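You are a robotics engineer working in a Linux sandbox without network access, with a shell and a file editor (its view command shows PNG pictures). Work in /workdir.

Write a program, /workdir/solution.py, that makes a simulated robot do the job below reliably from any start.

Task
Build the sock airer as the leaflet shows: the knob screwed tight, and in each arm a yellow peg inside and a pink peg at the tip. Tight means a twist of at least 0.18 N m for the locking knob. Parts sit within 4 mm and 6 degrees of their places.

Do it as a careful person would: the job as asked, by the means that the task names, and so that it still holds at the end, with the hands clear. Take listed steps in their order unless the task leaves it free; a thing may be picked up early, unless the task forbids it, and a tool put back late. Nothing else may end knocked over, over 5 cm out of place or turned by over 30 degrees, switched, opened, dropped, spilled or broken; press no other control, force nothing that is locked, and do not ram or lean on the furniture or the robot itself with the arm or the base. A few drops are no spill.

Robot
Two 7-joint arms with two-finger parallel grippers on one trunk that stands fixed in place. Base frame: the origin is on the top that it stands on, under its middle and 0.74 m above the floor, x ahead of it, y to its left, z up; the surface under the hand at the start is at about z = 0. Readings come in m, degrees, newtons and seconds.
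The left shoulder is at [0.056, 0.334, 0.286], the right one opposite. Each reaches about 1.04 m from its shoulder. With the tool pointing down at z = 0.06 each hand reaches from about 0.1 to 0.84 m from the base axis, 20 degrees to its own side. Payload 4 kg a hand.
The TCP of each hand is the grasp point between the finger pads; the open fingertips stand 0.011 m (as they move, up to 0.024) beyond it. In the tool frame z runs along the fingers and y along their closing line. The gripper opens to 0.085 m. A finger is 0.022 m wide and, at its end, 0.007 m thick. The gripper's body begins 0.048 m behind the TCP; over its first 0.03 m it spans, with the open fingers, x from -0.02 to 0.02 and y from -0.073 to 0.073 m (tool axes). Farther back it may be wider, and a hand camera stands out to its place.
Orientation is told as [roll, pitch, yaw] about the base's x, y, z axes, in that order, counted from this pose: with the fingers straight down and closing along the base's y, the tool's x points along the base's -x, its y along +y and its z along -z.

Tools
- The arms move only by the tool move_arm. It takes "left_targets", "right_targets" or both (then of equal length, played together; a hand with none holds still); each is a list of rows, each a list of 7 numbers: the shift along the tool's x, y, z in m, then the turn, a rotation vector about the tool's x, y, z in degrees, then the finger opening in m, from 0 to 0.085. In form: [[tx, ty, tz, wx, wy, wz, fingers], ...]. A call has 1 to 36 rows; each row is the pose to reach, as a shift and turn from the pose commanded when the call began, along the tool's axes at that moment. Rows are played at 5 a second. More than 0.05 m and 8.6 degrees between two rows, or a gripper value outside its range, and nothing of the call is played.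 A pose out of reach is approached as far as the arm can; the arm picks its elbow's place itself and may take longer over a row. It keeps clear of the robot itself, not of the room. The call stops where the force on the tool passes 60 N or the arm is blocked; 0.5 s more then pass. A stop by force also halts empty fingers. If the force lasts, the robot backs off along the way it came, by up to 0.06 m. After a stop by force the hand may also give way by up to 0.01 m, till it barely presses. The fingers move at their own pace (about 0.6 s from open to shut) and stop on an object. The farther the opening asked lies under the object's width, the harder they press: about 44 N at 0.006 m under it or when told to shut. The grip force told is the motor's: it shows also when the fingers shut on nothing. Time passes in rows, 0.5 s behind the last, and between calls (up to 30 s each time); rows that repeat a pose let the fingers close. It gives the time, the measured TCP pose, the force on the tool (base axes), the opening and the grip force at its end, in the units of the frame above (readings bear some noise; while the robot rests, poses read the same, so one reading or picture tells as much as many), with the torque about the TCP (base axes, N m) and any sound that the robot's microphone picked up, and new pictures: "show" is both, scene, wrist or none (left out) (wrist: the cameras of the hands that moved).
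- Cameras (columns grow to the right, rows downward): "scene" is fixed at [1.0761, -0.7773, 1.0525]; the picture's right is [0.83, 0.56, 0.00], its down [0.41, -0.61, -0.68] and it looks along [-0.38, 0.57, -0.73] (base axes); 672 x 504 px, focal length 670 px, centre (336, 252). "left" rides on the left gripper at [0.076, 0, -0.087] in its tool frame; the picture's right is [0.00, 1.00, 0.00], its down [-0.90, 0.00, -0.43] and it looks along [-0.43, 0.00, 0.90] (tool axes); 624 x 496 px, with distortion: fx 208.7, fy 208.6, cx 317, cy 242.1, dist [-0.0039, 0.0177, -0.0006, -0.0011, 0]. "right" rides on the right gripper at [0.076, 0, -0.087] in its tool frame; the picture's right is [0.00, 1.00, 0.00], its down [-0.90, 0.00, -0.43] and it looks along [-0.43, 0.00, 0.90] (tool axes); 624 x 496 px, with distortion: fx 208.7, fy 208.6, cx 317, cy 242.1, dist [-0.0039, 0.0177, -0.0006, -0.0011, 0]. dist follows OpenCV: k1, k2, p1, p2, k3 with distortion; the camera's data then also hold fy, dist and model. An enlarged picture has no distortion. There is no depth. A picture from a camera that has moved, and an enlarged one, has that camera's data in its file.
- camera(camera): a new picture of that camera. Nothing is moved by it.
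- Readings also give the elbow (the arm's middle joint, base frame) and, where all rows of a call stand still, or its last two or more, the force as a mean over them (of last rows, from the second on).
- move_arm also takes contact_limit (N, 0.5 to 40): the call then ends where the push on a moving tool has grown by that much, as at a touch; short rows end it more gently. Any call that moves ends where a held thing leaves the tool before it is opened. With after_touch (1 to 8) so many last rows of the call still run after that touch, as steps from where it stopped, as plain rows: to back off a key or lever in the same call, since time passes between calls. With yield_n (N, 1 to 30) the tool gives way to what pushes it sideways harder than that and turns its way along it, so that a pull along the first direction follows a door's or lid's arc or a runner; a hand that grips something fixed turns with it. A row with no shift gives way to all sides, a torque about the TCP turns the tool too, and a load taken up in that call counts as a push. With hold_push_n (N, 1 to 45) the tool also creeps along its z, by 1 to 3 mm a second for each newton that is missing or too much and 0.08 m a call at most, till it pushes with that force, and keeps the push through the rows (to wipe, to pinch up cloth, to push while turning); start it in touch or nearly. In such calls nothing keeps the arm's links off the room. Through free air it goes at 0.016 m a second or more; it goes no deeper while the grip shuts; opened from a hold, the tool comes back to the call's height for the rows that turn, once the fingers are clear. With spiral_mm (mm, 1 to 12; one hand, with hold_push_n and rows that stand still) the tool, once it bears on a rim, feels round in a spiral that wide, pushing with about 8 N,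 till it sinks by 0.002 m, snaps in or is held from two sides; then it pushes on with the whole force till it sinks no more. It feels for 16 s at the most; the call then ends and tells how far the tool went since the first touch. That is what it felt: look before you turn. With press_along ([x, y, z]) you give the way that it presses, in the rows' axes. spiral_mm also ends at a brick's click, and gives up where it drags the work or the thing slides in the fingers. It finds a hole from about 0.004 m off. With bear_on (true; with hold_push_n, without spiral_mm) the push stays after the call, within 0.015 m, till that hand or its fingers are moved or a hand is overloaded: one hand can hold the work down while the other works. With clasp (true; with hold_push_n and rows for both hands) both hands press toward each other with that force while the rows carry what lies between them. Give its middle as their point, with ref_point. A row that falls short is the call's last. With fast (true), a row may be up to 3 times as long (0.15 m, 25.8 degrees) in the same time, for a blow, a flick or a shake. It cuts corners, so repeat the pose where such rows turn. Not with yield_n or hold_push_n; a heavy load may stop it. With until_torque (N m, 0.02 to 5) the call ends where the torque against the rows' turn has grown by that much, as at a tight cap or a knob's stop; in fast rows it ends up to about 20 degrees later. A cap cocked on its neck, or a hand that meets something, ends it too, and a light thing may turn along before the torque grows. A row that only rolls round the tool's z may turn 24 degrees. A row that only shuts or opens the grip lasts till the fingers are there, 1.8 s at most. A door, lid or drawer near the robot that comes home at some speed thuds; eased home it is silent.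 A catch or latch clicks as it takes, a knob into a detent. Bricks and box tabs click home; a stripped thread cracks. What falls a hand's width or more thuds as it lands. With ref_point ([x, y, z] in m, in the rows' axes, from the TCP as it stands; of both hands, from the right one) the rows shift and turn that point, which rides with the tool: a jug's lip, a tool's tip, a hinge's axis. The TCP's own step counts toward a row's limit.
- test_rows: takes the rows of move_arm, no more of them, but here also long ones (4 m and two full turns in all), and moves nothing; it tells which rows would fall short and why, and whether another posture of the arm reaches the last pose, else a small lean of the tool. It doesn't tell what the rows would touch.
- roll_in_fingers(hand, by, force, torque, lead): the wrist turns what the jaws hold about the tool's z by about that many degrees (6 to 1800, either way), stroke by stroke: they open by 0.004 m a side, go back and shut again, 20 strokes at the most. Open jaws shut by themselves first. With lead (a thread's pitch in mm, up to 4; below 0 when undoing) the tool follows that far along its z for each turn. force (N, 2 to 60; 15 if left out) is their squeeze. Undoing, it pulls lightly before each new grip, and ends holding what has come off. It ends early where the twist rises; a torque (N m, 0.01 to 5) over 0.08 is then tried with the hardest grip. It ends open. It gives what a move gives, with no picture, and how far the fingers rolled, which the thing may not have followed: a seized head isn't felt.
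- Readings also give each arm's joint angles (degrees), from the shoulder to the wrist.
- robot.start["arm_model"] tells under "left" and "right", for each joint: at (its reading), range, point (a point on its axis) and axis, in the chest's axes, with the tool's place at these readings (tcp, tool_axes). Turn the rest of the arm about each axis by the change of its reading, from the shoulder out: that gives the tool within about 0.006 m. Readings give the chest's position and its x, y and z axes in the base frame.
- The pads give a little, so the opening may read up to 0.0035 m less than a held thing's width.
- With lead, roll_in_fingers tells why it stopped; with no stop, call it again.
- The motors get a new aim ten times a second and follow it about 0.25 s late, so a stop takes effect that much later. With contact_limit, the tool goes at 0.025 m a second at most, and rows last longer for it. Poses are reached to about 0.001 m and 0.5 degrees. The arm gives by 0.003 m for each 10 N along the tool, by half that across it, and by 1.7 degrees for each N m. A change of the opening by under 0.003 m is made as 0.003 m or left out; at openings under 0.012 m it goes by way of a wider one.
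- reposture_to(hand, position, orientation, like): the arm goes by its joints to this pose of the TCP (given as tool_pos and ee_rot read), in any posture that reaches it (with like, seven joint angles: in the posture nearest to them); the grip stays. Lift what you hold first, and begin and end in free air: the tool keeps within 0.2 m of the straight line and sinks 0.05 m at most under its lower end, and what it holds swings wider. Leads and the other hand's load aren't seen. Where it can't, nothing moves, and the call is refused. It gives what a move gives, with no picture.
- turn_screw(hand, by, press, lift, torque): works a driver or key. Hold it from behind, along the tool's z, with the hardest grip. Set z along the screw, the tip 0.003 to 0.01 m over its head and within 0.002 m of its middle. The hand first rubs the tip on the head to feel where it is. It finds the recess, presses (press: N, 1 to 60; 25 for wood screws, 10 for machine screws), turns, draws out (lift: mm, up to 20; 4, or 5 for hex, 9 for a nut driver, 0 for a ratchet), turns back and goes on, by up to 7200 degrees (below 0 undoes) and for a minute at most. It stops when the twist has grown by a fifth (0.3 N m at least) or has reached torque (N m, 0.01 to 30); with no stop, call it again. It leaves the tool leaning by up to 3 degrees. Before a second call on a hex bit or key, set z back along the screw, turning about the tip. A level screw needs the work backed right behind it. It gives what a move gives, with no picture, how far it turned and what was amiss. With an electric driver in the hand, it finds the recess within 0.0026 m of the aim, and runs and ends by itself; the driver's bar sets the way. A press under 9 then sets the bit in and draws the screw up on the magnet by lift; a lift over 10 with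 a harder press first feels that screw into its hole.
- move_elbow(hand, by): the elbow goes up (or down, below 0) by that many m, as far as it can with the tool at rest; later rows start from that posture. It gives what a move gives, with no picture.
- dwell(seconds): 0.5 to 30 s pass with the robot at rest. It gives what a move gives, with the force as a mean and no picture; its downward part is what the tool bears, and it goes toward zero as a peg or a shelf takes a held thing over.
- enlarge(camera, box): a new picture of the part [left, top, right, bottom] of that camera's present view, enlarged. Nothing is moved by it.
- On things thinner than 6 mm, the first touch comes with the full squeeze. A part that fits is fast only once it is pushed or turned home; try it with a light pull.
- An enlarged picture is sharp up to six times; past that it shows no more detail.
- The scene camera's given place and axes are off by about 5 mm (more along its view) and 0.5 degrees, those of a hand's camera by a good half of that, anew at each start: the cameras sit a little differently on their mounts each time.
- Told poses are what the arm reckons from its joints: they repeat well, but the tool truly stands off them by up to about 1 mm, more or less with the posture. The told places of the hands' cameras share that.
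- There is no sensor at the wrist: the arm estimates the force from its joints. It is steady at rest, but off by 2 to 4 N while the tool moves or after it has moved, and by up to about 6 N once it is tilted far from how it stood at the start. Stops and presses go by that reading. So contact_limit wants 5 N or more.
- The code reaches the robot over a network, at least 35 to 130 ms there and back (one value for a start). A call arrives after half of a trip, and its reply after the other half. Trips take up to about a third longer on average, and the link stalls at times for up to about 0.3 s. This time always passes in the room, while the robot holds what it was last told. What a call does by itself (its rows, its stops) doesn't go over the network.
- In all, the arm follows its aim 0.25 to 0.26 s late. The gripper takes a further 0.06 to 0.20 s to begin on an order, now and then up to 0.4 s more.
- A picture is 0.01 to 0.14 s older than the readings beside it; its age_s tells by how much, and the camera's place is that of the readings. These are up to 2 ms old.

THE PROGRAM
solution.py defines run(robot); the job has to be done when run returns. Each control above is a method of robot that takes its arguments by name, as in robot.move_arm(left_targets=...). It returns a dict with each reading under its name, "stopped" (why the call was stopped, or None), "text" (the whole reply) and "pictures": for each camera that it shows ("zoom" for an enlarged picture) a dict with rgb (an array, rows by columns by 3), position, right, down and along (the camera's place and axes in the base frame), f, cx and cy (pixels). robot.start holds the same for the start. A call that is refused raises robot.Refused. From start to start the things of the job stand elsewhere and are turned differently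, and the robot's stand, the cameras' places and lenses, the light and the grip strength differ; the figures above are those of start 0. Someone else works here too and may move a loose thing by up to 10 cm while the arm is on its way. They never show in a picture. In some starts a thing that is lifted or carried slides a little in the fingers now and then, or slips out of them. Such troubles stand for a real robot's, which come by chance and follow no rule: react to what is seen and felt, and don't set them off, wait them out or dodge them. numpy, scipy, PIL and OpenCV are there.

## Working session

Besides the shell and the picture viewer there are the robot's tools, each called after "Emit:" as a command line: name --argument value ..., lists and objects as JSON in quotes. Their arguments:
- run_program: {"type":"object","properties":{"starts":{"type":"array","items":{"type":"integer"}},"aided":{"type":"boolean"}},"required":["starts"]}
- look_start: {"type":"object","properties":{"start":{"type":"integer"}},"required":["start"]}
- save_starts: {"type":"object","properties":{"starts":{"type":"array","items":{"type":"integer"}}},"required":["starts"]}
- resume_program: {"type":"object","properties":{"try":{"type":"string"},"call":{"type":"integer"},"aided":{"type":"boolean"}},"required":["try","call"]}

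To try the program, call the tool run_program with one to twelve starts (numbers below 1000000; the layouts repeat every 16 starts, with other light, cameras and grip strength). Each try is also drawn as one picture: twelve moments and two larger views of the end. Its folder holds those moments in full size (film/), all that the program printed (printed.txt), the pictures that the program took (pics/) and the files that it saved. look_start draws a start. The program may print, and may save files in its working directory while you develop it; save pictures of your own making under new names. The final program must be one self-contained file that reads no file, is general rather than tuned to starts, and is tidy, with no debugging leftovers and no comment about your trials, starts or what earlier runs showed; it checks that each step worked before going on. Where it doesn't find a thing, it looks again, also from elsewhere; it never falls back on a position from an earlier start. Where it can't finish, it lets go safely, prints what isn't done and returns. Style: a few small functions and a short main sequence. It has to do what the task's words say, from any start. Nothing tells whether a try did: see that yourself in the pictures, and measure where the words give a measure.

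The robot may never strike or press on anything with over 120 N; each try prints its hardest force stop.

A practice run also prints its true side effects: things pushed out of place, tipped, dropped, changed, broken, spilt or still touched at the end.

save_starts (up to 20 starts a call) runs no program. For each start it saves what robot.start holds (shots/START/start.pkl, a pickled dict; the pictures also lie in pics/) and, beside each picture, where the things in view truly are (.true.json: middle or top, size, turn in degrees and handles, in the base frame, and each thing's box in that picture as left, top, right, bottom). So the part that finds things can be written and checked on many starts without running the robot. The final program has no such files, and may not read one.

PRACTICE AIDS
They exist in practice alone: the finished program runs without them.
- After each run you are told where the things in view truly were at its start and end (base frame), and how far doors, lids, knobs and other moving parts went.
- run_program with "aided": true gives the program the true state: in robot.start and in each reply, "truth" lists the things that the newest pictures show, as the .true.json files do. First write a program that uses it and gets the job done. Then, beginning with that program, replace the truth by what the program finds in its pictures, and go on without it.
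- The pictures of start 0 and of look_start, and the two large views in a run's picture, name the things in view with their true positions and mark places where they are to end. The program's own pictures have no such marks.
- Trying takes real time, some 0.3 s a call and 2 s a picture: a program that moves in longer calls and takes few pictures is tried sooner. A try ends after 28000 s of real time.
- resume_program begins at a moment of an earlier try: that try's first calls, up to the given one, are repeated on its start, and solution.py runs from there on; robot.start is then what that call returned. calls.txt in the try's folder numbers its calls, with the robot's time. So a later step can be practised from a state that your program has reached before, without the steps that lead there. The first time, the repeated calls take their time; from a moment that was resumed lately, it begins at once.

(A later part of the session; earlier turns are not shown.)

```bash
cd /workdir && ls && wc -l src/* && cat src/00_head.py src/10_geometry.py src/15_models.py
```

```text
build.py
dev.py
exp
mkstate.py
mont.py
pics
runs
shots
showlog.py
sl.py
solution.py
src
start0
sub.py
tmp
tr.sh
    23 src/00_head.py
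   194 src/10_geometry.py
    78 src/15_models.py
   292 src/20_vision.py
    94 src/30_kinematics.py
   213 src/40_hand.py
    93 src/45_parts.py
   177 src/50_search.py
   201 src/60_plan.py
   303 src/70_room.py
   263 src/80_handling.py
    66 src/90_main.py
  1997 total
"""Builds the sock airer: hub, six arms, locking knob, six yellow and six pink pegs.

Every thing is a solid model that is fitted to the edges in the hand cameras' pictures. A part is
gripped where there is room, passed to the other hand if it lies the wrong way up, measured against
its seat in one picture, pushed home and looked at again. Poses are 4 x 4 matrices in the base frame,
in metres; the models' dimensions are in millimetres.
"""
import contextlib
import itertools
from collections import namedtuple
from functools import cached_property, lru_cache

import cv2
import numpy as np
from scipy import ndimage
from scipy.spatial import ConvexHull
from scipy.spatial.transform import Rotation

MM = 0.001
X, Y, Z = np.eye(3)
DOWN = np.diag([-1.0, 1.0, -1.0])


# ---------------------------------------------------------------- rigid motions

def turn(axis, degrees):
    """Rotation matrix about an axis."""
    return cv2.Rodrigues(unit(axis) * np.radians(degrees))[0]


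def rotvec(R):
    return Rotation.from_matrix(R).as_rotvec()


def unit(v):
    v = np.asarray(v, float)
    return v / np.maximum(np.linalg.norm(v, axis=-1, keepdims=True), 1e-12)


def pose(position=(0, 0, 0), R=np.eye(3)):
    T = np.eye(4)
    T[:3, :3], T[:3, 3] = R, position
    return T


def upright(position, yaw=0.0):
    return pose(position, turn(Z, yaw))


def levelled(T, z):
    """The pose set upright at a height."""
    return upright((*T[:2, 3], z), yaw_of(T))


def pointing(position, z):
    """Some pose whose z axis has the given direction."""
    z = unit(z)
    y = unit(np.cross(z, X if abs(z[0]) < 0.9 else Y))
    return pose(position, np.c_[np.cross(y, z), y, z])


def inverse(T):
    return pose(-T[:3, :3].T @ T[:3, 3], T[:3, :3].T)


def apply(T, points):
    return np.asarray(points) @ T[:3, :3].T + T[:3, 3]


def shifted(T, by):
    """The pose moved by a vector of the base frame."""
    return pose(T[:3, 3] + by, T[:3, :3])


def swung(T, point, axis, degrees):
    """The pose turned about an axis through a point."""
    return pose(point, turn(axis, degrees)) @ shifted(T, -point)


def nudged(T, x):
    """The pose shifted by x[:3] and turned about its own origin by x[3:], in base axes."""
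    return pose(T[:3, 3] + x[:3], cv2.Rodrigues(np.array(x[3:], float))[0] @ T[:3, :3])


def difference(A, B):
    """The nudge that takes pose B to pose A."""
    return np.r_[A[:3, 3] - B[:3, 3], rotvec(A[:3, :3] @ B[:3, :3].T)]


def gap(A, B):
    """Distance in metres and angle in degrees between two poses."""
    x = difference(A, B)
    return np.linalg.norm(x[:3]), np.degrees(np.linalg.norm(x[3:]))


def yaw_of(T):
    return np.degrees(np.arctan2(T[1, 0], T[0, 0]))


def tilt_of(T):
    return np.degrees(np.arccos(np.clip(T[2, 2], -1, 1)))


# ---------------------------------------------------------------- solids

Edges = namedtuple("Edges", "points along n1 n2 sharp")


class Solid:
    """A union of convex pieces, each given by its corners in mm.

    Rims are the outlines of holes in flat faces, counter-clockwise as seen from outside.
    """

    def __init__(self, pieces, rims=(), step=2.0):
        self.hulls = [ConvexHull(np.asarray(piece) * MM) for piece in pieces]
        self.rims, self.step = [np.asarray(rim) * MM for rim in rims], step * MM
        planes = [np.unique(hull.equations.round(6), axis=0) for hull in self.hulls]
        self.planes = np.vstack(planes)
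        self.first_plane = np.cumsum([0] + [len(p) for p in planes[:-1]])
        self.corners = np.vstack([hull.points[hull.vertices] for hull in self.hulls])
        self.middle, self.half = (self.corners.min(axis=0) + self.corners.max(axis=0)) / 2, np.ptp(self.corners, axis=0) / 2
        self.radius = np.linalg.norm(self.corners - self.middle, axis=1).max()

    def distance(self, points):
        """Signed distance of points from the solid; outside it is a lower bound."""
        height = points @ self.planes[:, :3].T + self.planes[:, 3]
        return np.maximum.reduceat(height, self.first_plane, axis=1).min(axis=1)

    def nearest(self, points, limit):
        """The least distance of the points from the solid, up to a limit."""
        points = points[np.all(np.abs(points - self.middle) < self.half + max(limit, 0), axis=1)]
        return min(limit, self.distance(points).min()) if len(points) else limit

    def hides(self, points, eye, margin=0.0):
        """Whether the solid, grown by a margin, lies between each point and the eye."""
        height = points @ self.planes[:, :3].T + self.planes[:, 3] - margin
        slope = (eye - points) @ self.planes[:, :3].T
        slope[np.abs(slope) < 1e-12] = 1e-12
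        crossing = -height / slope
        enter = np.maximum.reduceat(np.where(slope < 0, crossing, 0.0), self.first_plane, axis=1)
        leave = np.minimum.reduceat(np.where(slope > 0, crossing, 1.0), self.first_plane, axis=1)
        return np.any(np.minimum(leave, 1.0) > np.maximum(enter, 0.0), axis=1)

    def _sample(self, lines):
        rows = []
        for a, b, n1, n2 in lines:
            count = int(np.ceil(np.linalg.norm(b - a) / self.step))
            rows += [np.r_[a + (b - a) * (k + 0.5) / count, (b - a) / count, n1, n2] for k in range(count)]
        return np.array(rows).reshape(-1, 4, 3)

    @cached_property
    def edges(self):
        """Points along the outer edges, each with its stretch of edge and the two faces' normals."""
        lines = []
        for hull in self.hulls:
            normals = hull.equations[:, :3]
            for i, k in np.ndindex(hull.neighbors.shape):
                j = hull.neighbors[i, k]
                if i < j and normals[i] @ normals[j] < 0.99999:
                    lines.append((*hull.points[np.delete(hull.simplices[i], k)], normals[i], normals[j]))
        rows = self._sample(lines)
        points, _, n1, n2 = rows.transpose(1, 0, 2)
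        free = np.minimum(self.distance(points + MM * (0.2 * n1 - 0.05 * n2)),
                          self.distance(points + MM * (0.2 * n2 - 0.05 * n1))) > 0
        sharp = np.sum(n1 * n2, axis=1)[free] < np.cos(np.radians(35))
        rims = self._sample((a, b, *[unit(np.cross(rim[1] - rim[0], rim[2] - rim[1]))] * 2)
                            for rim in self.rims for a, b in zip(rim, np.roll(rim, -1, axis=0)))
        return Edges(*np.vstack([rows[free], rims]).transpose(1, 0, 2), np.r_[sharp, np.ones(len(rims), bool)])

    @cached_property
    def skin(self):
        """Corners and edge points, thinned out: they stand for the solid in tests for room."""
        points = np.vstack([self.corners, self.edges.points])
        return points[np.sort(np.unique(np.round(points / self.step), axis=0, return_index=True)[1])]


def rect(x0, x1, half_y, z):
    return np.array([[x0, -half_y, z], [x1, -half_y, z], [x1, half_y, z], [x0, half_y, z]], float)


def box(x0, x1, y0, y1, z0, z1):
    return np.array([[x, y, z] for x in (x0, x1) for y in (y0, y1) for z in (z0, z1)], float)


def loft(*sections):
    """Corners of a stack of rectangles (x0, x1, half_y, z)."""
    return np.vstack([rect(*section) for section in sections])


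def lathe(*profile, sides=24):
    """Corners of a stack of regular polygons (radius, z); a hexagon's radius goes to its flats."""
    angle = (np.arange(sides) + 0.5) * 2 * np.pi / sides
    scale = 1 / np.cos(np.pi / 6) if sides == 6 else 1.0
    return np.vstack([np.c_[scale * r * np.cos(angle), scale * r * np.sin(angle), np.full(sides, z)]
                      for r, z in profile])


def rounded(corners, radius):
    """Corners of a box with rounded edges."""
    octant = [[np.cos(a) * np.cos(e), np.sin(a) * np.cos(e), np.sin(e)]
              for e in np.radians([0, 30, 60]) for a in np.radians([0, 30, 60, 90])] + [Z]
    outward = np.sign(corners - corners.mean(axis=0))
    return np.vstack([c + radius * s * (np.array(octant) - 1) for c, s in zip(corners, outward)])


def sixfold(corners):
    return [corners @ turn(Z, 60 * k).T for k in range(6)]


def tray(half_x, half_y):
    """Floor and four walls."""
    return [box(-half_x + 3, half_x - 3, -half_y + 3, half_y - 3, 0, 4)] + [
        piece * flip for flip in (1, [-1, -1, 1])
        for piece in (box(half_x - 5, half_x, -half_y, half_y, 3, 14), box(-half_x, half_x, half_y - 5, half_y, 3, 14))]


# ---------------------------------------------------------------- the things

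COLLAR_TOP, STUD_TOP, HUB_HEIGHT, BAR_HEIGHT, SOCKET_RADIUS = 104.6, 154.4, 26.0, 10.0, 22.75
INNER_HOLE, OUTER_HOLE = 49.9, 91.8
SLOTS = [(x, y) for x in (-5, 40, 85) for y in (-66, -22, 22, 66)]
HOLDER_TOP = 38.0

STAND_PIECES = [lathe((78, 0), (79.4, 0.8), (80, 2.4), (80, 8.4), (79.4, 9.8), (78, 10.4), (9, 16.4), sides=48),
                lathe((9, 12), (9, 102)), lathe((15, 100.6), (15, COLLAR_TOP)),
                lathe((7.5, 104.4), (7.5, 127.8), (5.5, 130.4), sides=6), lathe((4, 129), (4, 152.4), (3, STUD_TOP))]
STAND, HEXAGON, STUD = Solid(STAND_PIECES), Solid(STAND_PIECES[3:4], step=1), Solid(STAND_PIECES[4:], step=1)
HUB = Solid([lathe((15.25, 0), (15.25, HUB_HEIGHT), sides=6)] + sixfold(box(12, 30.75, -8, 8, 0, HUB_HEIGHT)),
            [lathe((7.8, HUB_HEIGHT), sides=6), lathe((7.8, 0), sides=6)[::-1]]
            + sixfold(rect(SOCKET_RADIUS - 6.5, SOCKET_RADIUS + 6.5, 6.5, HUB_HEIGHT)))
ARM = Solid([[[x, side * y, z] for x, y in ((-6, 7), (36, 9.5), (101.8, 9.5), (106.8, 5))
              for side in (-1, 1) for z in (0, BAR_HEIGHT)],
             loft((-5, 5, 5, 1), (-5, 5, 5, -18), (-3.55, 3.55, 3.55, -21))],
            [rect(x - 7.1, x + 7.1, 4.6, z)[::way] for x in (INNER_HOLE, OUTER_HOLE)
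             for z, way in ((BAR_HEIGHT, 1), (0, -1))])
KNOB = Solid([lathe((27, 0), (27, 4), sides=48), lathe((16.5, 1), (16.5, 22), (12, 26), sides=32)])
PEG = Solid([rounded(box(-10.5, 10.5, -6, 6, 0, 15), 2),
             loft((-6.5, 6.5, 4, 1), (-6.5, 6.5, 4, -24), (-3.55, 3.55, 2.75, -33))], step=1.5)
PEG_TRAY = Solid(tray(137.5, 112.5) + [box(-26, 106, -90, 90, 3, HOLDER_TOP)],
                 [rect(x - 4.6, x + 4.6, 7.1, HOLDER_TOP) + [0, y, 0] for x, y in SLOTS], step=6)
ARM_TRAY = Solid(tray(147.5, 97.5) + [box(-130, 130, y - 4, y + 4, 3, 28) for y in (-30, 50)], step=6)
LEAFLET = Solid([loft((-195, 2, 210, 0), (-160, -150, 210, 265))], step=10)
COLUMN, UPPER_ARM, FOREARM = (Solid([lathe((radius, -40), (radius, length + 40), sides=10)], step=20)
                              for radius, length in ((52, 286), (58, 421), (55, 314)))


def fingertip(opening):
    """How far the fingertips stand beyond the TCP, in mm, at an opening in mm."""
    return 24 - 57.15 + np.sqrt(57.15 ** 2 - (opening / 2 - 5.85) ** 2)


@lru_cache(maxsize=None)
def gripper(opening):
    """The hand in its tool frame at an opening in whole mm: fingers, palm, cameras and wrist."""
    tip, y = fingertip(opening), opening / 2
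    finger = [box(-11, 11, y, y + 6.5, tip - 37.5, tip),
              np.vstack([box(-7.5, 7.5, y + 6, y + 11, tip - 38, tip - 6), box(-7.5, 7.5, y + 6, y + 13.5, tip - 38, tip - 11)]),
              np.vstack([box(-14, 14, y, y + 16, tip - 38, tip - 36), box(-14, 14, y, y + 31, tip - 52, tip - 46)]),
              np.vstack([box(-14, 14, y + 18, y + 31, tip - 52, tip - 48), box(-14, 14, 45, 68, -95, -70)]),
              np.vstack([box(-18, 18, y, y + 14, tip - 48, tip - 44), box(-20, 20, 6, 20, -88, -70)])]
    body = [loft((-18, 18, 18, -49), (-20, 20, 42, -80), (-20, 20, 42, -100)),
            lathe((34, -98), (40, -108), (40, -290), sides=10), box(-53, -28, -15, 15, -120, -83),
            box(36, 82, -46, 46, -160, -136), loft((72, 97, 13, -104), (36, 75, 13, -128), (84, 88, 13, -92))]
    return Solid(finger + [piece * [1, -1, 1] for piece in finger] + body, step=5)


class Body:
    """A thing in the room: its solid, its pose and, where it has a telling one, its colour."""

    def __init__(self, solid, T, colour=None):
        self.solid, self.T, self.colour = solid, T, colour

    @property
    def middle(self):
        return apply(self.T, self.solid.middle)

    @property
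    def bottom(self):
        return apply(self.T, self.solid.corners)[:, 2].min()

    def at(self, T):
        return Body(self.solid, T, self.colour)


def clearance(body, others, limit):
    """The least distance from a body to the others and to the table, up to a limit."""
    least, local = min(limit, body.bottom), inverse(body.T)
    for other in others:
        D = local @ other.T
        outside = np.maximum(np.abs(apply(D, other.solid.middle) - body.solid.middle) - body.solid.half, 0)
        if np.linalg.norm(outside) < other.solid.radius + limit:
            least = body.solid.nearest(apply(D, other.solid.skin), least)
            least = other.solid.nearest(apply(inverse(D), body.solid.skin), least)
    return least
```

```bash
cd /workdir && cat src/20_vision.py src/30_kinematics.py
```

```text
# ---------------------------------------------------------------- pictures and model fitting

def ramp(value, low, high):
    return np.clip((value - low) / (high - low), 0, 1)


class View:
    """A picture without distortion or colour cast, its camera's pose, and the hands that stood in the way."""

    def __init__(self, picture, mount, white, hands):
        axes = Rotation.from_matrix(np.c_[picture["right"], picture["down"], picture["along"]]).as_matrix()
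        self.told = pose(picture["position"], axes)
        self.T, self.hands = self.told @ mount, list(hands)
        self.f, self.centre = picture["f"], np.array([picture["cx"], picture["cy"]]) - 0.5
        self.image = cv2.GaussianBlur(np.minimum(picture["rgb"] / white, 255 / white.max()).astype(np.float32), (0, 0), 0.8)
        self.glare = (picture["rgb"].min(axis=2) > 222).astype(np.float32)
        self.size = np.array(self.image.shape[1::-1])
        self.tints, self.patch_lists, self.ridge_maps = {}, {}, {}

    @property
    def eye(self):
        return self.T[:3, 3]

    def project(self, points):
        p = apply(inverse(self.T), points)
        return self.f * p[..., :2] / np.maximum(p[..., 2:], 1e-3) + self.centre

    def shows(self, uv, border=4):
        return np.all((uv > border) & (uv < self.size - 1 - border), axis=-1)

    def pixels_per_mm(self, point):
        return self.f * MM / np.linalg.norm(point - self.eye)

    def rays(self, uv):
        uv = np.asarray(uv, float)
        return unit(np.concatenate([(uv - self.centre) / self.f, np.ones_like(uv[..., :1])], axis=-1) @ self.T[:3, :3].T)

    def ground(self, uv, z):
        """Where the pixels' rays come down to a height."""
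        rays = self.rays(uv)
        return self.eye + rays * (z - self.eye[2]) / np.minimum(rays[..., 2:], -0.05)

    def cover(self, bodies, margin):
        """A coarse mask of the pixels whose view of the table the bodies block."""
        uv = np.stack(np.meshgrid(*(np.arange(0, length, 4) + 1.5 for length in self.size)), axis=2)
        mask = hidden(self.ground(uv, 0.0).reshape(-1, 3), self.eye, bodies, margin).reshape(uv.shape[:2])
        return np.kron(mask, np.ones((4, 4), bool))[:self.size[1], :self.size[0]]

    @cached_property
    def tone(self):
        """A picture in which the green table is dark, grey things lighter and white ones lightest."""
        r, g = np.log(self.image[..., 0] + 12), np.log(self.image[..., 1] + 12)
        return r + 1.5 * np.minimum(r - g, 0.1)

    def ridges(self, slack):
        """At half size and for twelve directions: how surely an edge runs that way within slack pixels."""
        if slack not in self.ridge_maps:
            small = cv2.pyrDown(self.image)
            gx, gy = (cv2.Sobel(small, -1, *order) / (8 * (small.mean(axis=2, keepdims=True) + 40)) for order in ((1, 0), (0, 1)))
            whole = np.sum(gx ** 2 + gy ** 2, axis=2) + 1e-9
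            across = [np.sum((gx * np.cos(a) - gy * np.sin(a)) ** 2, axis=2) for a in np.radians(np.arange(0, 180, 15))]
            sure = [ramp(part / whole, 0.8, 0.93) * whole / (whole + 0.05 ** 2) for part in across]
            self.ridge_maps[slack] = np.array([cv2.GaussianBlur(cv2.dilate(layer, np.ones((3, 3)), iterations=slack // 2),
                                                                (0, 0), 0.5 + slack / 3) for layer in sure])
        return self.ridge_maps[slack]

    def tint(self, colour):
        """For each pixel, from 0 to 1, how surely it has that colour."""
        if colour not in self.tints:
            r, g, b = np.moveaxis(self.image / (self.image.max(axis=2, keepdims=True) + 12), 2, 0)
            tint = {"yellow": lambda: ramp(np.minimum(g, 2 * r - g) - b, 0.16, 0.23),
                    "pink": lambda: ramp(np.minimum(2 * (r - g), r + b - 2 * g), 0.11, 0.17),
                    "blue": lambda: ramp(b - np.maximum(r, g), 0.1, 0.22)}[colour]().astype(np.float32)
            glare = self.image.min(axis=2) > 205
            self.tints[colour] = np.where(glare, cv2.morphologyEx(tint, cv2.MORPH_CLOSE, np.ones((9, 9))), tint)
        return self.tints[colour]

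    def mask(self, colour):
        """The pixels that surely have a colour, with thin lines across it closed."""
        sure = cv2.blur(self.tint(colour), (2, 2))
        return cv2.morphologyEx(sure, cv2.MORPH_CLOSE, np.ones((1 + 2 * round(0.002 * self.f),) * 2)) > 0.75

    def patches(self, colour):
        """Far points along the rays of some pixels of a colour, and for each the number of its patch."""
        if colour not in self.patch_lists:
            labels = ndimage.label(self.mask(colour))[0][::5, ::5]
            self.patch_lists[colour] = self.eye + self.rays(5 * np.argwhere(labels)[:, ::-1]), labels[labels > 0]
        return self.patch_lists[colour]


def sample(image, uv):
    uv = uv.astype(np.float32)
    return cv2.remap(image, uv[..., 0], uv[..., 1], cv2.INTER_LINEAR, borderMode=cv2.BORDER_REPLICATE)


def hidden(points, eye, bodies, margin=0.5 * MM):
    """Whether any of the bodies lies between each point and the eye."""
    result = np.zeros(len(points), bool)
    rays = points - eye
    for body in bodies:
        along = np.clip((rays @ (body.middle - eye)) / np.sum(rays * rays, axis=1), 0, 1)
        near = np.linalg.norm(eye + along[:, None] * rays - body.middle, axis=1) < body.solid.radius + margin
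        near &= ~result
        if near.any():
            local = inverse(body.T)
            result[near] = body.solid.hides(apply(local, points[near]), apply(local, eye), margin)
    return result


def coverage(body, view, others):
    """The share that a body explains of the patches of its colour that it touches, apart from its like and the hands."""
    if not body.colour:
        return 1.0
    points, numbers = view.patches(body.colour)
    inside = hidden(points, view.eye, [body], 0.8 * MM)
    rest = points[np.isin(numbers, numbers[inside]) & ~inside]
    stray = ~hidden(rest, view.eye, [*view.hands, *(other for other in others if other.colour == body.colour)], 2 * MM)
    return inside.sum() / max(inside.sum() + stray.sum(), 1)


def visible_edges(body, view, others):
    """The body's edge points that the view should show, and which of them are on an outline."""
    edges, eye = body.solid.edges, apply(inverse(body.T), view.eye)
    sight = unit(eye - edges.points)
    face1, face2 = np.sum(sight * edges.n1, axis=1), np.sum(sight * edges.n2, axis=1)
    outline = face1 * face2 < 0
    i = np.flatnonzero(outline | (edges.sharp & (np.minimum(face1, face2) > 0.08)))
    i = i[view.shows(view.project(apply(body.T, edges.points[i])))]
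    i = i[~body.solid.hides(edges.points[i], eye, -0.03 * MM)]
    i = i[~hidden(apply(body.T, edges.points[i]), view.eye, [*others, *view.hands])]
    return i, outline[i]


Match = namedtuple("Match", "slope offset weight found length normal")


def match_edges(body, view, visible, sigma):
    """Looks across each visible edge point for the picture's edge, some sigma pixels to either side.

    Gives the pixels that the point moves for a nudge of the body, the pixels that it should move,
    a weight, how well an edge was found there (0 to 1), the pixels of edge that it stands for and its normal.
    """
    (i, outline), edges, R = visible, body.solid.edges, body.T[:3, :3]
    points = apply(body.T, edges.points[i])
    uv = view.project(points)
    tangent = view.project(points + edges.along[i] @ R.T) - uv
    length, tangent = np.linalg.norm(tangent, axis=1), unit(tangent)
    normal = tangent[:, ::-1] * [-1, 1]
    local = apply(inverse(view.T), points)
    slope = np.c_[normal, -np.sum(normal * local[:, :2], axis=1) / local[:, 2]] @ view.T[:3, :3].T
    slope *= view.f / local[:, 2:]
    outward = np.where(np.sum(slope * ((edges.n1 + edges.n2)[i] @ R.T), axis=1) < 0, -1, 1)[:, None]
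    normal, slope = normal * outward, slope * outward

    steps = np.arange(-int(2.5 * sigma + 4), int(2.5 * sigma + 4) + 1)
    line = uv[:, None] + steps[:, None] * normal[:, None]
    profile = sum(sample(view.image, line + k * tangent[:, None]) for k in (-1.5, 0, 1.5)) / 3
    gradient = np.linalg.norm(profile[:, 2:] - profile[:, :-2], axis=2) / 2
    before, here, after = gradient[:, :-2], gradient[:, 1:-1], gradient[:, 2:]
    peak = (here >= before) & (here > after)
    offset = steps[2:-2] + peak * 0.5 * (before - after) / np.minimum(before - 2 * here + after, -1e-6)
    contrast = (here / (profile[:, 2:-2].mean(axis=2) + 40)) ** 2
    found = contrast / (contrast + 0.025 ** 2)
    if body.colour:
        tint, glare = sample(view.tint(body.colour), line), sample(view.glare, line)
        inner, outer, maybe = tint[:, :-4], tint[:, 4:], np.maximum(0.1 + 0.9 * tint, 0.6 * glare)
        found = np.where(outline[:, None], np.maximum(found * maybe[:, :-4] * (1 - 0.4 * outer), inner - outer),
                         found * np.maximum(maybe[:, :-4], maybe[:, 4:]))
        length *= 1 - 0.8 * glare[:, np.abs(steps) <= 4].min(axis=1)
    found = found * peak * np.exp(-0.5 * (offset / sigma) ** 2)
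    best = np.arange(len(i)), found.argmax(axis=1)
    length = np.minimum(length, 20) * np.where(outline, 1.0, 0.6)
    return Match(np.c_[slope, np.cross(points - body.T[:3, 3], slope)], offset[best],
                 found[best] * length / (8 * sigma ** 2), found[best], length, normal)


def robust_step(slope, offset, weight, sigma, stiffness, pull):
    """The nudge that best explains the edge offsets, against a spring that pulls to the prior pose."""
    x = np.zeros(slope.shape[1])
    for k in range(3):
        w = weight / (1 + ((offset - slope @ x) / (sigma * (1.5, 0.8, 0.5)[k])) ** 2)
        x = np.linalg.solve(slope.T @ (slope * w[:, None]) + stiffness, slope.T @ (w * offset) + stiffness @ pull)
    return x


def spring(mm, degrees, axes=np.eye(3)):
    """Stiffness of a prior on a pose, from its spread along and about the given axes."""
    spread = np.r_[np.broadcast_to(mm, 3) * MM, np.radians(np.broadcast_to(degrees, 3))]
    both = np.kron(np.eye(2), axes)
    return both @ np.diag(spread ** -2.0) @ both.T


def search_widths(first, last):
    count = int(np.ceil(np.log(first / last) / np.log(1.6)))
    return [first, *np.geomspace(first, last, count + 1), last]


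class Fit(namedtuple("Fit", "T score seen weakest covered", defaults=(0, 0, 0, 1))):
    """A pose and what speaks for it.

    Score is the share of the visible edges found there, and weakest that share in the worst direction.
    Seen is the length of edge in view, in mm. Covered is the share of the colour there that is explained.
    """

    @property
    def evidence(self):
        return (self.score * self.covered ** 2 - 0.35) * self.seen


def slide(body, view, others, reach, count=1):
    """Slides the body across the view, by up to reach (mm), to places where its edges roughly meet the picture's."""
    (i, outline), edges, scale = visible_edges(body, view, others), body.solid.edges, view.pixels_per_mm(body.middle)
    if not len(i):
        return []
    uv, ahead = (view.project(apply(body.T, edges.points[i] + k * edges.along[i])) for k in (0, 1))
    way = np.rint(np.arctan2(*(ahead - uv).T) / np.pi * 12).astype(int) % 12
    length = np.linalg.norm(ahead - uv, axis=1) / scale * np.where(outline, 1.0, 0.6)
    shifts = np.array(list(itertools.product(np.arange(-reach, reach + 0.1, 1.25), repeat=2)))
    x, y = np.clip(np.rint((uv + scale * shifts[:, None]) / 2).astype(int), 0, view.size // 2 - 1).T
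    score = length @ view.ridges(round(0.45 * scale))[way[:, None], y, x] / length.sum()
    places = []
    for _ in range(count):
        best = score.argmax()
        places.append(Fit(shifted(body.T, view.T[:3, :2] @ shifts[best] * MM), score[best], length.sum()))
        score[np.linalg.norm(shifts - shifts[best], axis=1) < 2] = 0
    return places


def fit(body, views, others=(), stiffness=spring(5, 10), search=2.0):
    """Fits the body's pose to the edges in the views, looking up to about twice search (mm) away."""
    moved, finest = body.at(body.T), 0.15 if len(views) == 1 else 0.3
    for k, width in enumerate(search_widths(search, finest)):
        if k % 2 == 0:
            shown = [(view, visible_edges(moved, view, others)) for view in views]
            shown = [(view, visible) for view, visible in shown if len(visible[0])]
        if not shown:
            return Fit(body.T)
        scales = [view.pixels_per_mm(moved.middle) for view, _ in shown]
        sigmas = [max(width * scale, 1.2) for scale in scales]
        matches = [match_edges(moved, view, visible, sigma) for (view, visible), sigma in zip(shown, sigmas)]
        slope, offset, weight, found, length, normal = (np.concatenate(column) for column in zip(*matches))
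        counts = [len(m.offset) for m in matches]
        moved.T = nudged(moved.T, robust_step(slope, offset, weight, np.repeat(sigmas, counts), stiffness,
                                              difference(body.T, moved.T)))
    shares = np.linalg.solve((normal.T * length) @ normal + 0.01 * np.eye(2), (normal.T * length * found) @ normal)
    return Fit(moved.T, found @ length / length.sum(), np.sum(length / np.repeat(scales, counts)),
               np.linalg.eigvals(shares).real.min(), coverage(moved, views[0], others))


def best_fit(body, starts, views, others, stiffness, search, enough=1.0):
    """The best of the fits from several starting poses; it stops at one that is good enough."""
    fits = []
    for T in starts:
        fits.append(fit(body.at(T), views, others, stiffness, search))
        if min(fits[-1].score, fits[-1].covered) >= enough:
            break
    return max(fits, key=lambda found: found.evidence, default=Fit(body.T))


def refit(body, view, others, stiffness, reach, besides=()):
    """Fits a body that should be within reach (mm) of its pose, or of one of some other poses besides."""
    ray, slid = unit(body.middle - view.eye), []
    give = stiffness[:3, :3] @ ray / (ray @ stiffness[:3, :3] @ ray)
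    for T in (body.T, *besides):
        for found in slide(body.at(T), view, others, reach, 3):
            start = shifted(found.T, -ray * (give @ (found.T[:3, 3] - T[:3, 3])))
            slid.append(found._replace(T=start, covered=coverage(body.at(start), view, others) ** 0.5))
    starts = [found.T for found in sorted(slid, key=lambda found: -found.evidence)[:5 + len(besides) // 8]]
    return best_fit(body, [body.T, *starts], [view], others, stiffness, 1.5, 0.93)


def calibrate(body, views, stiffness):
    """How a hand camera truly sits against its told place, from its views of one body at rest."""
    mount, moved = np.eye(4), body.at(body.T)
    both = np.block([[stiffness, np.zeros((6, 6))], [np.zeros((6, 6)), spring(4, 0.3)]])
    for width in search_widths(8.0, 0.25):
        columns = []
        for view in views:
            view.T = view.told @ mount
            sigma = max(width * view.pixels_per_mm(moved.middle), 1.2)
            m = match_edges(moved, view, visible_edges(moved, view, ()), sigma)
            R, lever = view.told[:3, :3], np.cross(np.eye(3), view.eye - moved.T[:3, 3])
            carried = np.block([[R, lever @ R], [np.zeros((3, 3)), R]])
            columns.append((np.c_[m.slope, -m.slope @ carried], m.offset, m.weight, np.full(len(m.offset), sigma)))
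        x = robust_step(*map(np.concatenate, zip(*columns)), both,
                        np.r_[difference(body.T, moved.T), difference(np.eye(4), mount)])
        moved.T, mount = nudged(moved.T, x[:6]), nudged(mount, x[6:])
    for view in views:
        view.T = view.told @ mount
    return mount, moved.T


# ---------------------------------------------------------------- arm kinematics

def turns(axis, radians):
    """Rotation matrices about one axis for an array of angles."""
    K = np.cross(np.eye(3), axis)
    a = np.asarray(radians)[..., None, None]
    return np.eye(3) + np.sin(a) * K + (1 - np.cos(a)) * (K @ K)


class Kinematics:
    """Forward and inverse kinematics of one arm, for many postures at once."""

    def __init__(self, start, side):
        model = start["arm_model"][side]
        chest = pose(start["chest position"], np.array(start["chest axes"]).T)
        self.limit = np.array(model["range"], float)
        self.axes = unit(model["axis"]) @ chest[:3, :3].T
        self.points = apply(chest, model["point"])
        self.tool = chest @ pose(model["tcp"], np.array(model["tool_axes"]).T)
        tool, points, axes = self.forward(-np.array([model["at"]]))
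        self.tool, self.points, self.axes = tool[0], points[0], axes[0]
        self.sign = np.sign(self.axes[:, 1] + self.axes[:, 2])
        self.shoulder = np.r_[self.points[0, :2], self.points[1, 2]]
        self.upper, self.fore, self.hand = np.diff([*self.points[[1, 3, 5], 2], self.tool[2, 3]])

    def forward(self, q):
        """Tool poses, joint places and joint axes for postures in degrees."""
        R, p = np.tile(np.eye(3), (len(q), 1, 1)), np.zeros((len(q), 3))
        points, axes = [], []
        for axis, point, angle in zip(self.axes, self.points, np.radians(q).T):
            points.append(R @ point + p)
            axes.append(R @ axis)
            R = R @ turns(axis, angle)
            p = points[-1] - R @ point
        T = np.tile(np.eye(4), (len(q), 1, 1))
        T[:, :3, :3], T[:, :3, 3] = R, p
        return T @ self.tool, np.stack(points, 1), np.stack(axes, 1)

    def settle(self, q, T, steps=3):
        """Moves postures onto tool poses by the least joint motion, as the robot does."""
        for _ in range(steps):
            now, points, axes = self.forward(q)
            error = np.c_[T[:, :3, 3] - now[:, :3, 3], rotvec(T[:, :3, :3] @ now[:, :3, :3].transpose(0, 2, 1))]
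            J = np.concatenate([np.cross(axes, now[:, None, :3, 3] - points), axes], axis=2)
            move = J @ np.linalg.solve(J.transpose(0, 2, 1) @ J + 1e-5 * np.eye(6), error[..., None])
            q = q + np.clip(np.degrees(move[..., 0]), -20, 20)
        return q

    def solve(self, T, swivel):
        """Postures for tool poses, with the elbow swung from straight up by so many degrees."""
        reach = self.wrists(T)
        length = np.clip(np.linalg.norm(reach, axis=1, keepdims=True), 0.15, self.upper + self.fore - 0.002)
        u = unit(reach)
        up = unit(Z - u * u[:, 2:])
        out = np.cos(np.radians(swivel))[:, None] * up + np.sin(np.radians(swivel))[:, None] * np.cross(u, up)
        ahead = (self.upper ** 2 - self.fore ** 2 + length ** 2) / (2 * length)
        elbow = ahead * u + np.sqrt(self.upper ** 2 - ahead ** 2) * out
        R, q = np.tile(np.eye(3), (len(T), 1, 1)), []
        for link in (elbow, length * u - elbow, T[:, :3, 2]):
            d = np.einsum("nij,ni->nj", R, unit(link))
            way = np.where(np.sum(d[:, :2] * u[:, :2], axis=1) < -0.1 * np.hypot(d[:, 0], d[:, 1]), -1, 1) if not q else 1
            q += [np.arctan2(way * d[:, 1], way * d[:, 0]), way * np.arccos(np.clip(d[:, 2], -1, 1))]
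            R = R @ turns(Z, q[-2]) @ turns(Y, q[-1])
        rest = R.transpose(0, 2, 1) @ T[:, :3, :3] @ self.tool[:3, :3].T
        q.append(np.arctan2(rest[:, 1, 0], rest[:, 0, 0]))
        return self.settle(np.degrees(np.stack(q, 1)) * self.sign, T)

    def margin(self, q, T):
        """Degrees that postures keep from the joints' ends; negative where the pose is missed."""
        missed = np.linalg.norm(self.forward(q)[0][:, :3, 3] - T[:, :3, 3], axis=1) > 0.002
        room = np.minimum(q - self.limit[:, 0], self.limit[:, 1] - q)
        room[:, 3] = np.minimum(room[:, 3], q[:, 3] - 14)
        return np.where(missed, -90.0, room.min(axis=1))

    def wrists(self, T):
        """Where the wrist stands from the shoulder for tool poses."""
        return T[:, :3, 3] - self.hand * T[:, :3, 2] - self.shoulder

    def stretch(self, T):
        return np.linalg.norm(self.wrists(T), axis=1)

    def within(self, T, near, far):
        """Tool poses moved level, as far as needed, so that the wrist keeps between two distances."""
        wrist, moved = self.wrists(T), T.copy()
        level = np.sqrt(np.maximum(np.clip(self.stretch(T), near, far) ** 2 - wrist[:, 2] ** 2, 0.01))
        moved[:, :2, 3] += unit(wrist[:, :2]) * level[:, None] - wrist[:, :2]
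        return moved

    def strain(self, T):
        """A rough cost of tool poses near the table: leaning, stretching and rolling to the wrist's end."""
        stretch, lean = self.stretch(T), np.degrees(np.arccos(np.clip(-T[:, 2, 2], -1, 1)))
        rolled = -np.sum(unit(T[:, :2, 0]) * unit(self.wrists(T)[:, :2]), axis=1)
        cost = (lean / 25) ** 2 + 4 * (ramp(rolled, 0.7, 1) + ramp(stretch, 0.66, 0.72) + ramp(-stretch, -0.33, -0.27))
        return np.where((lean > 56) | (stretch > 0.72) | (stretch < 0.27), np.inf, cost)
```

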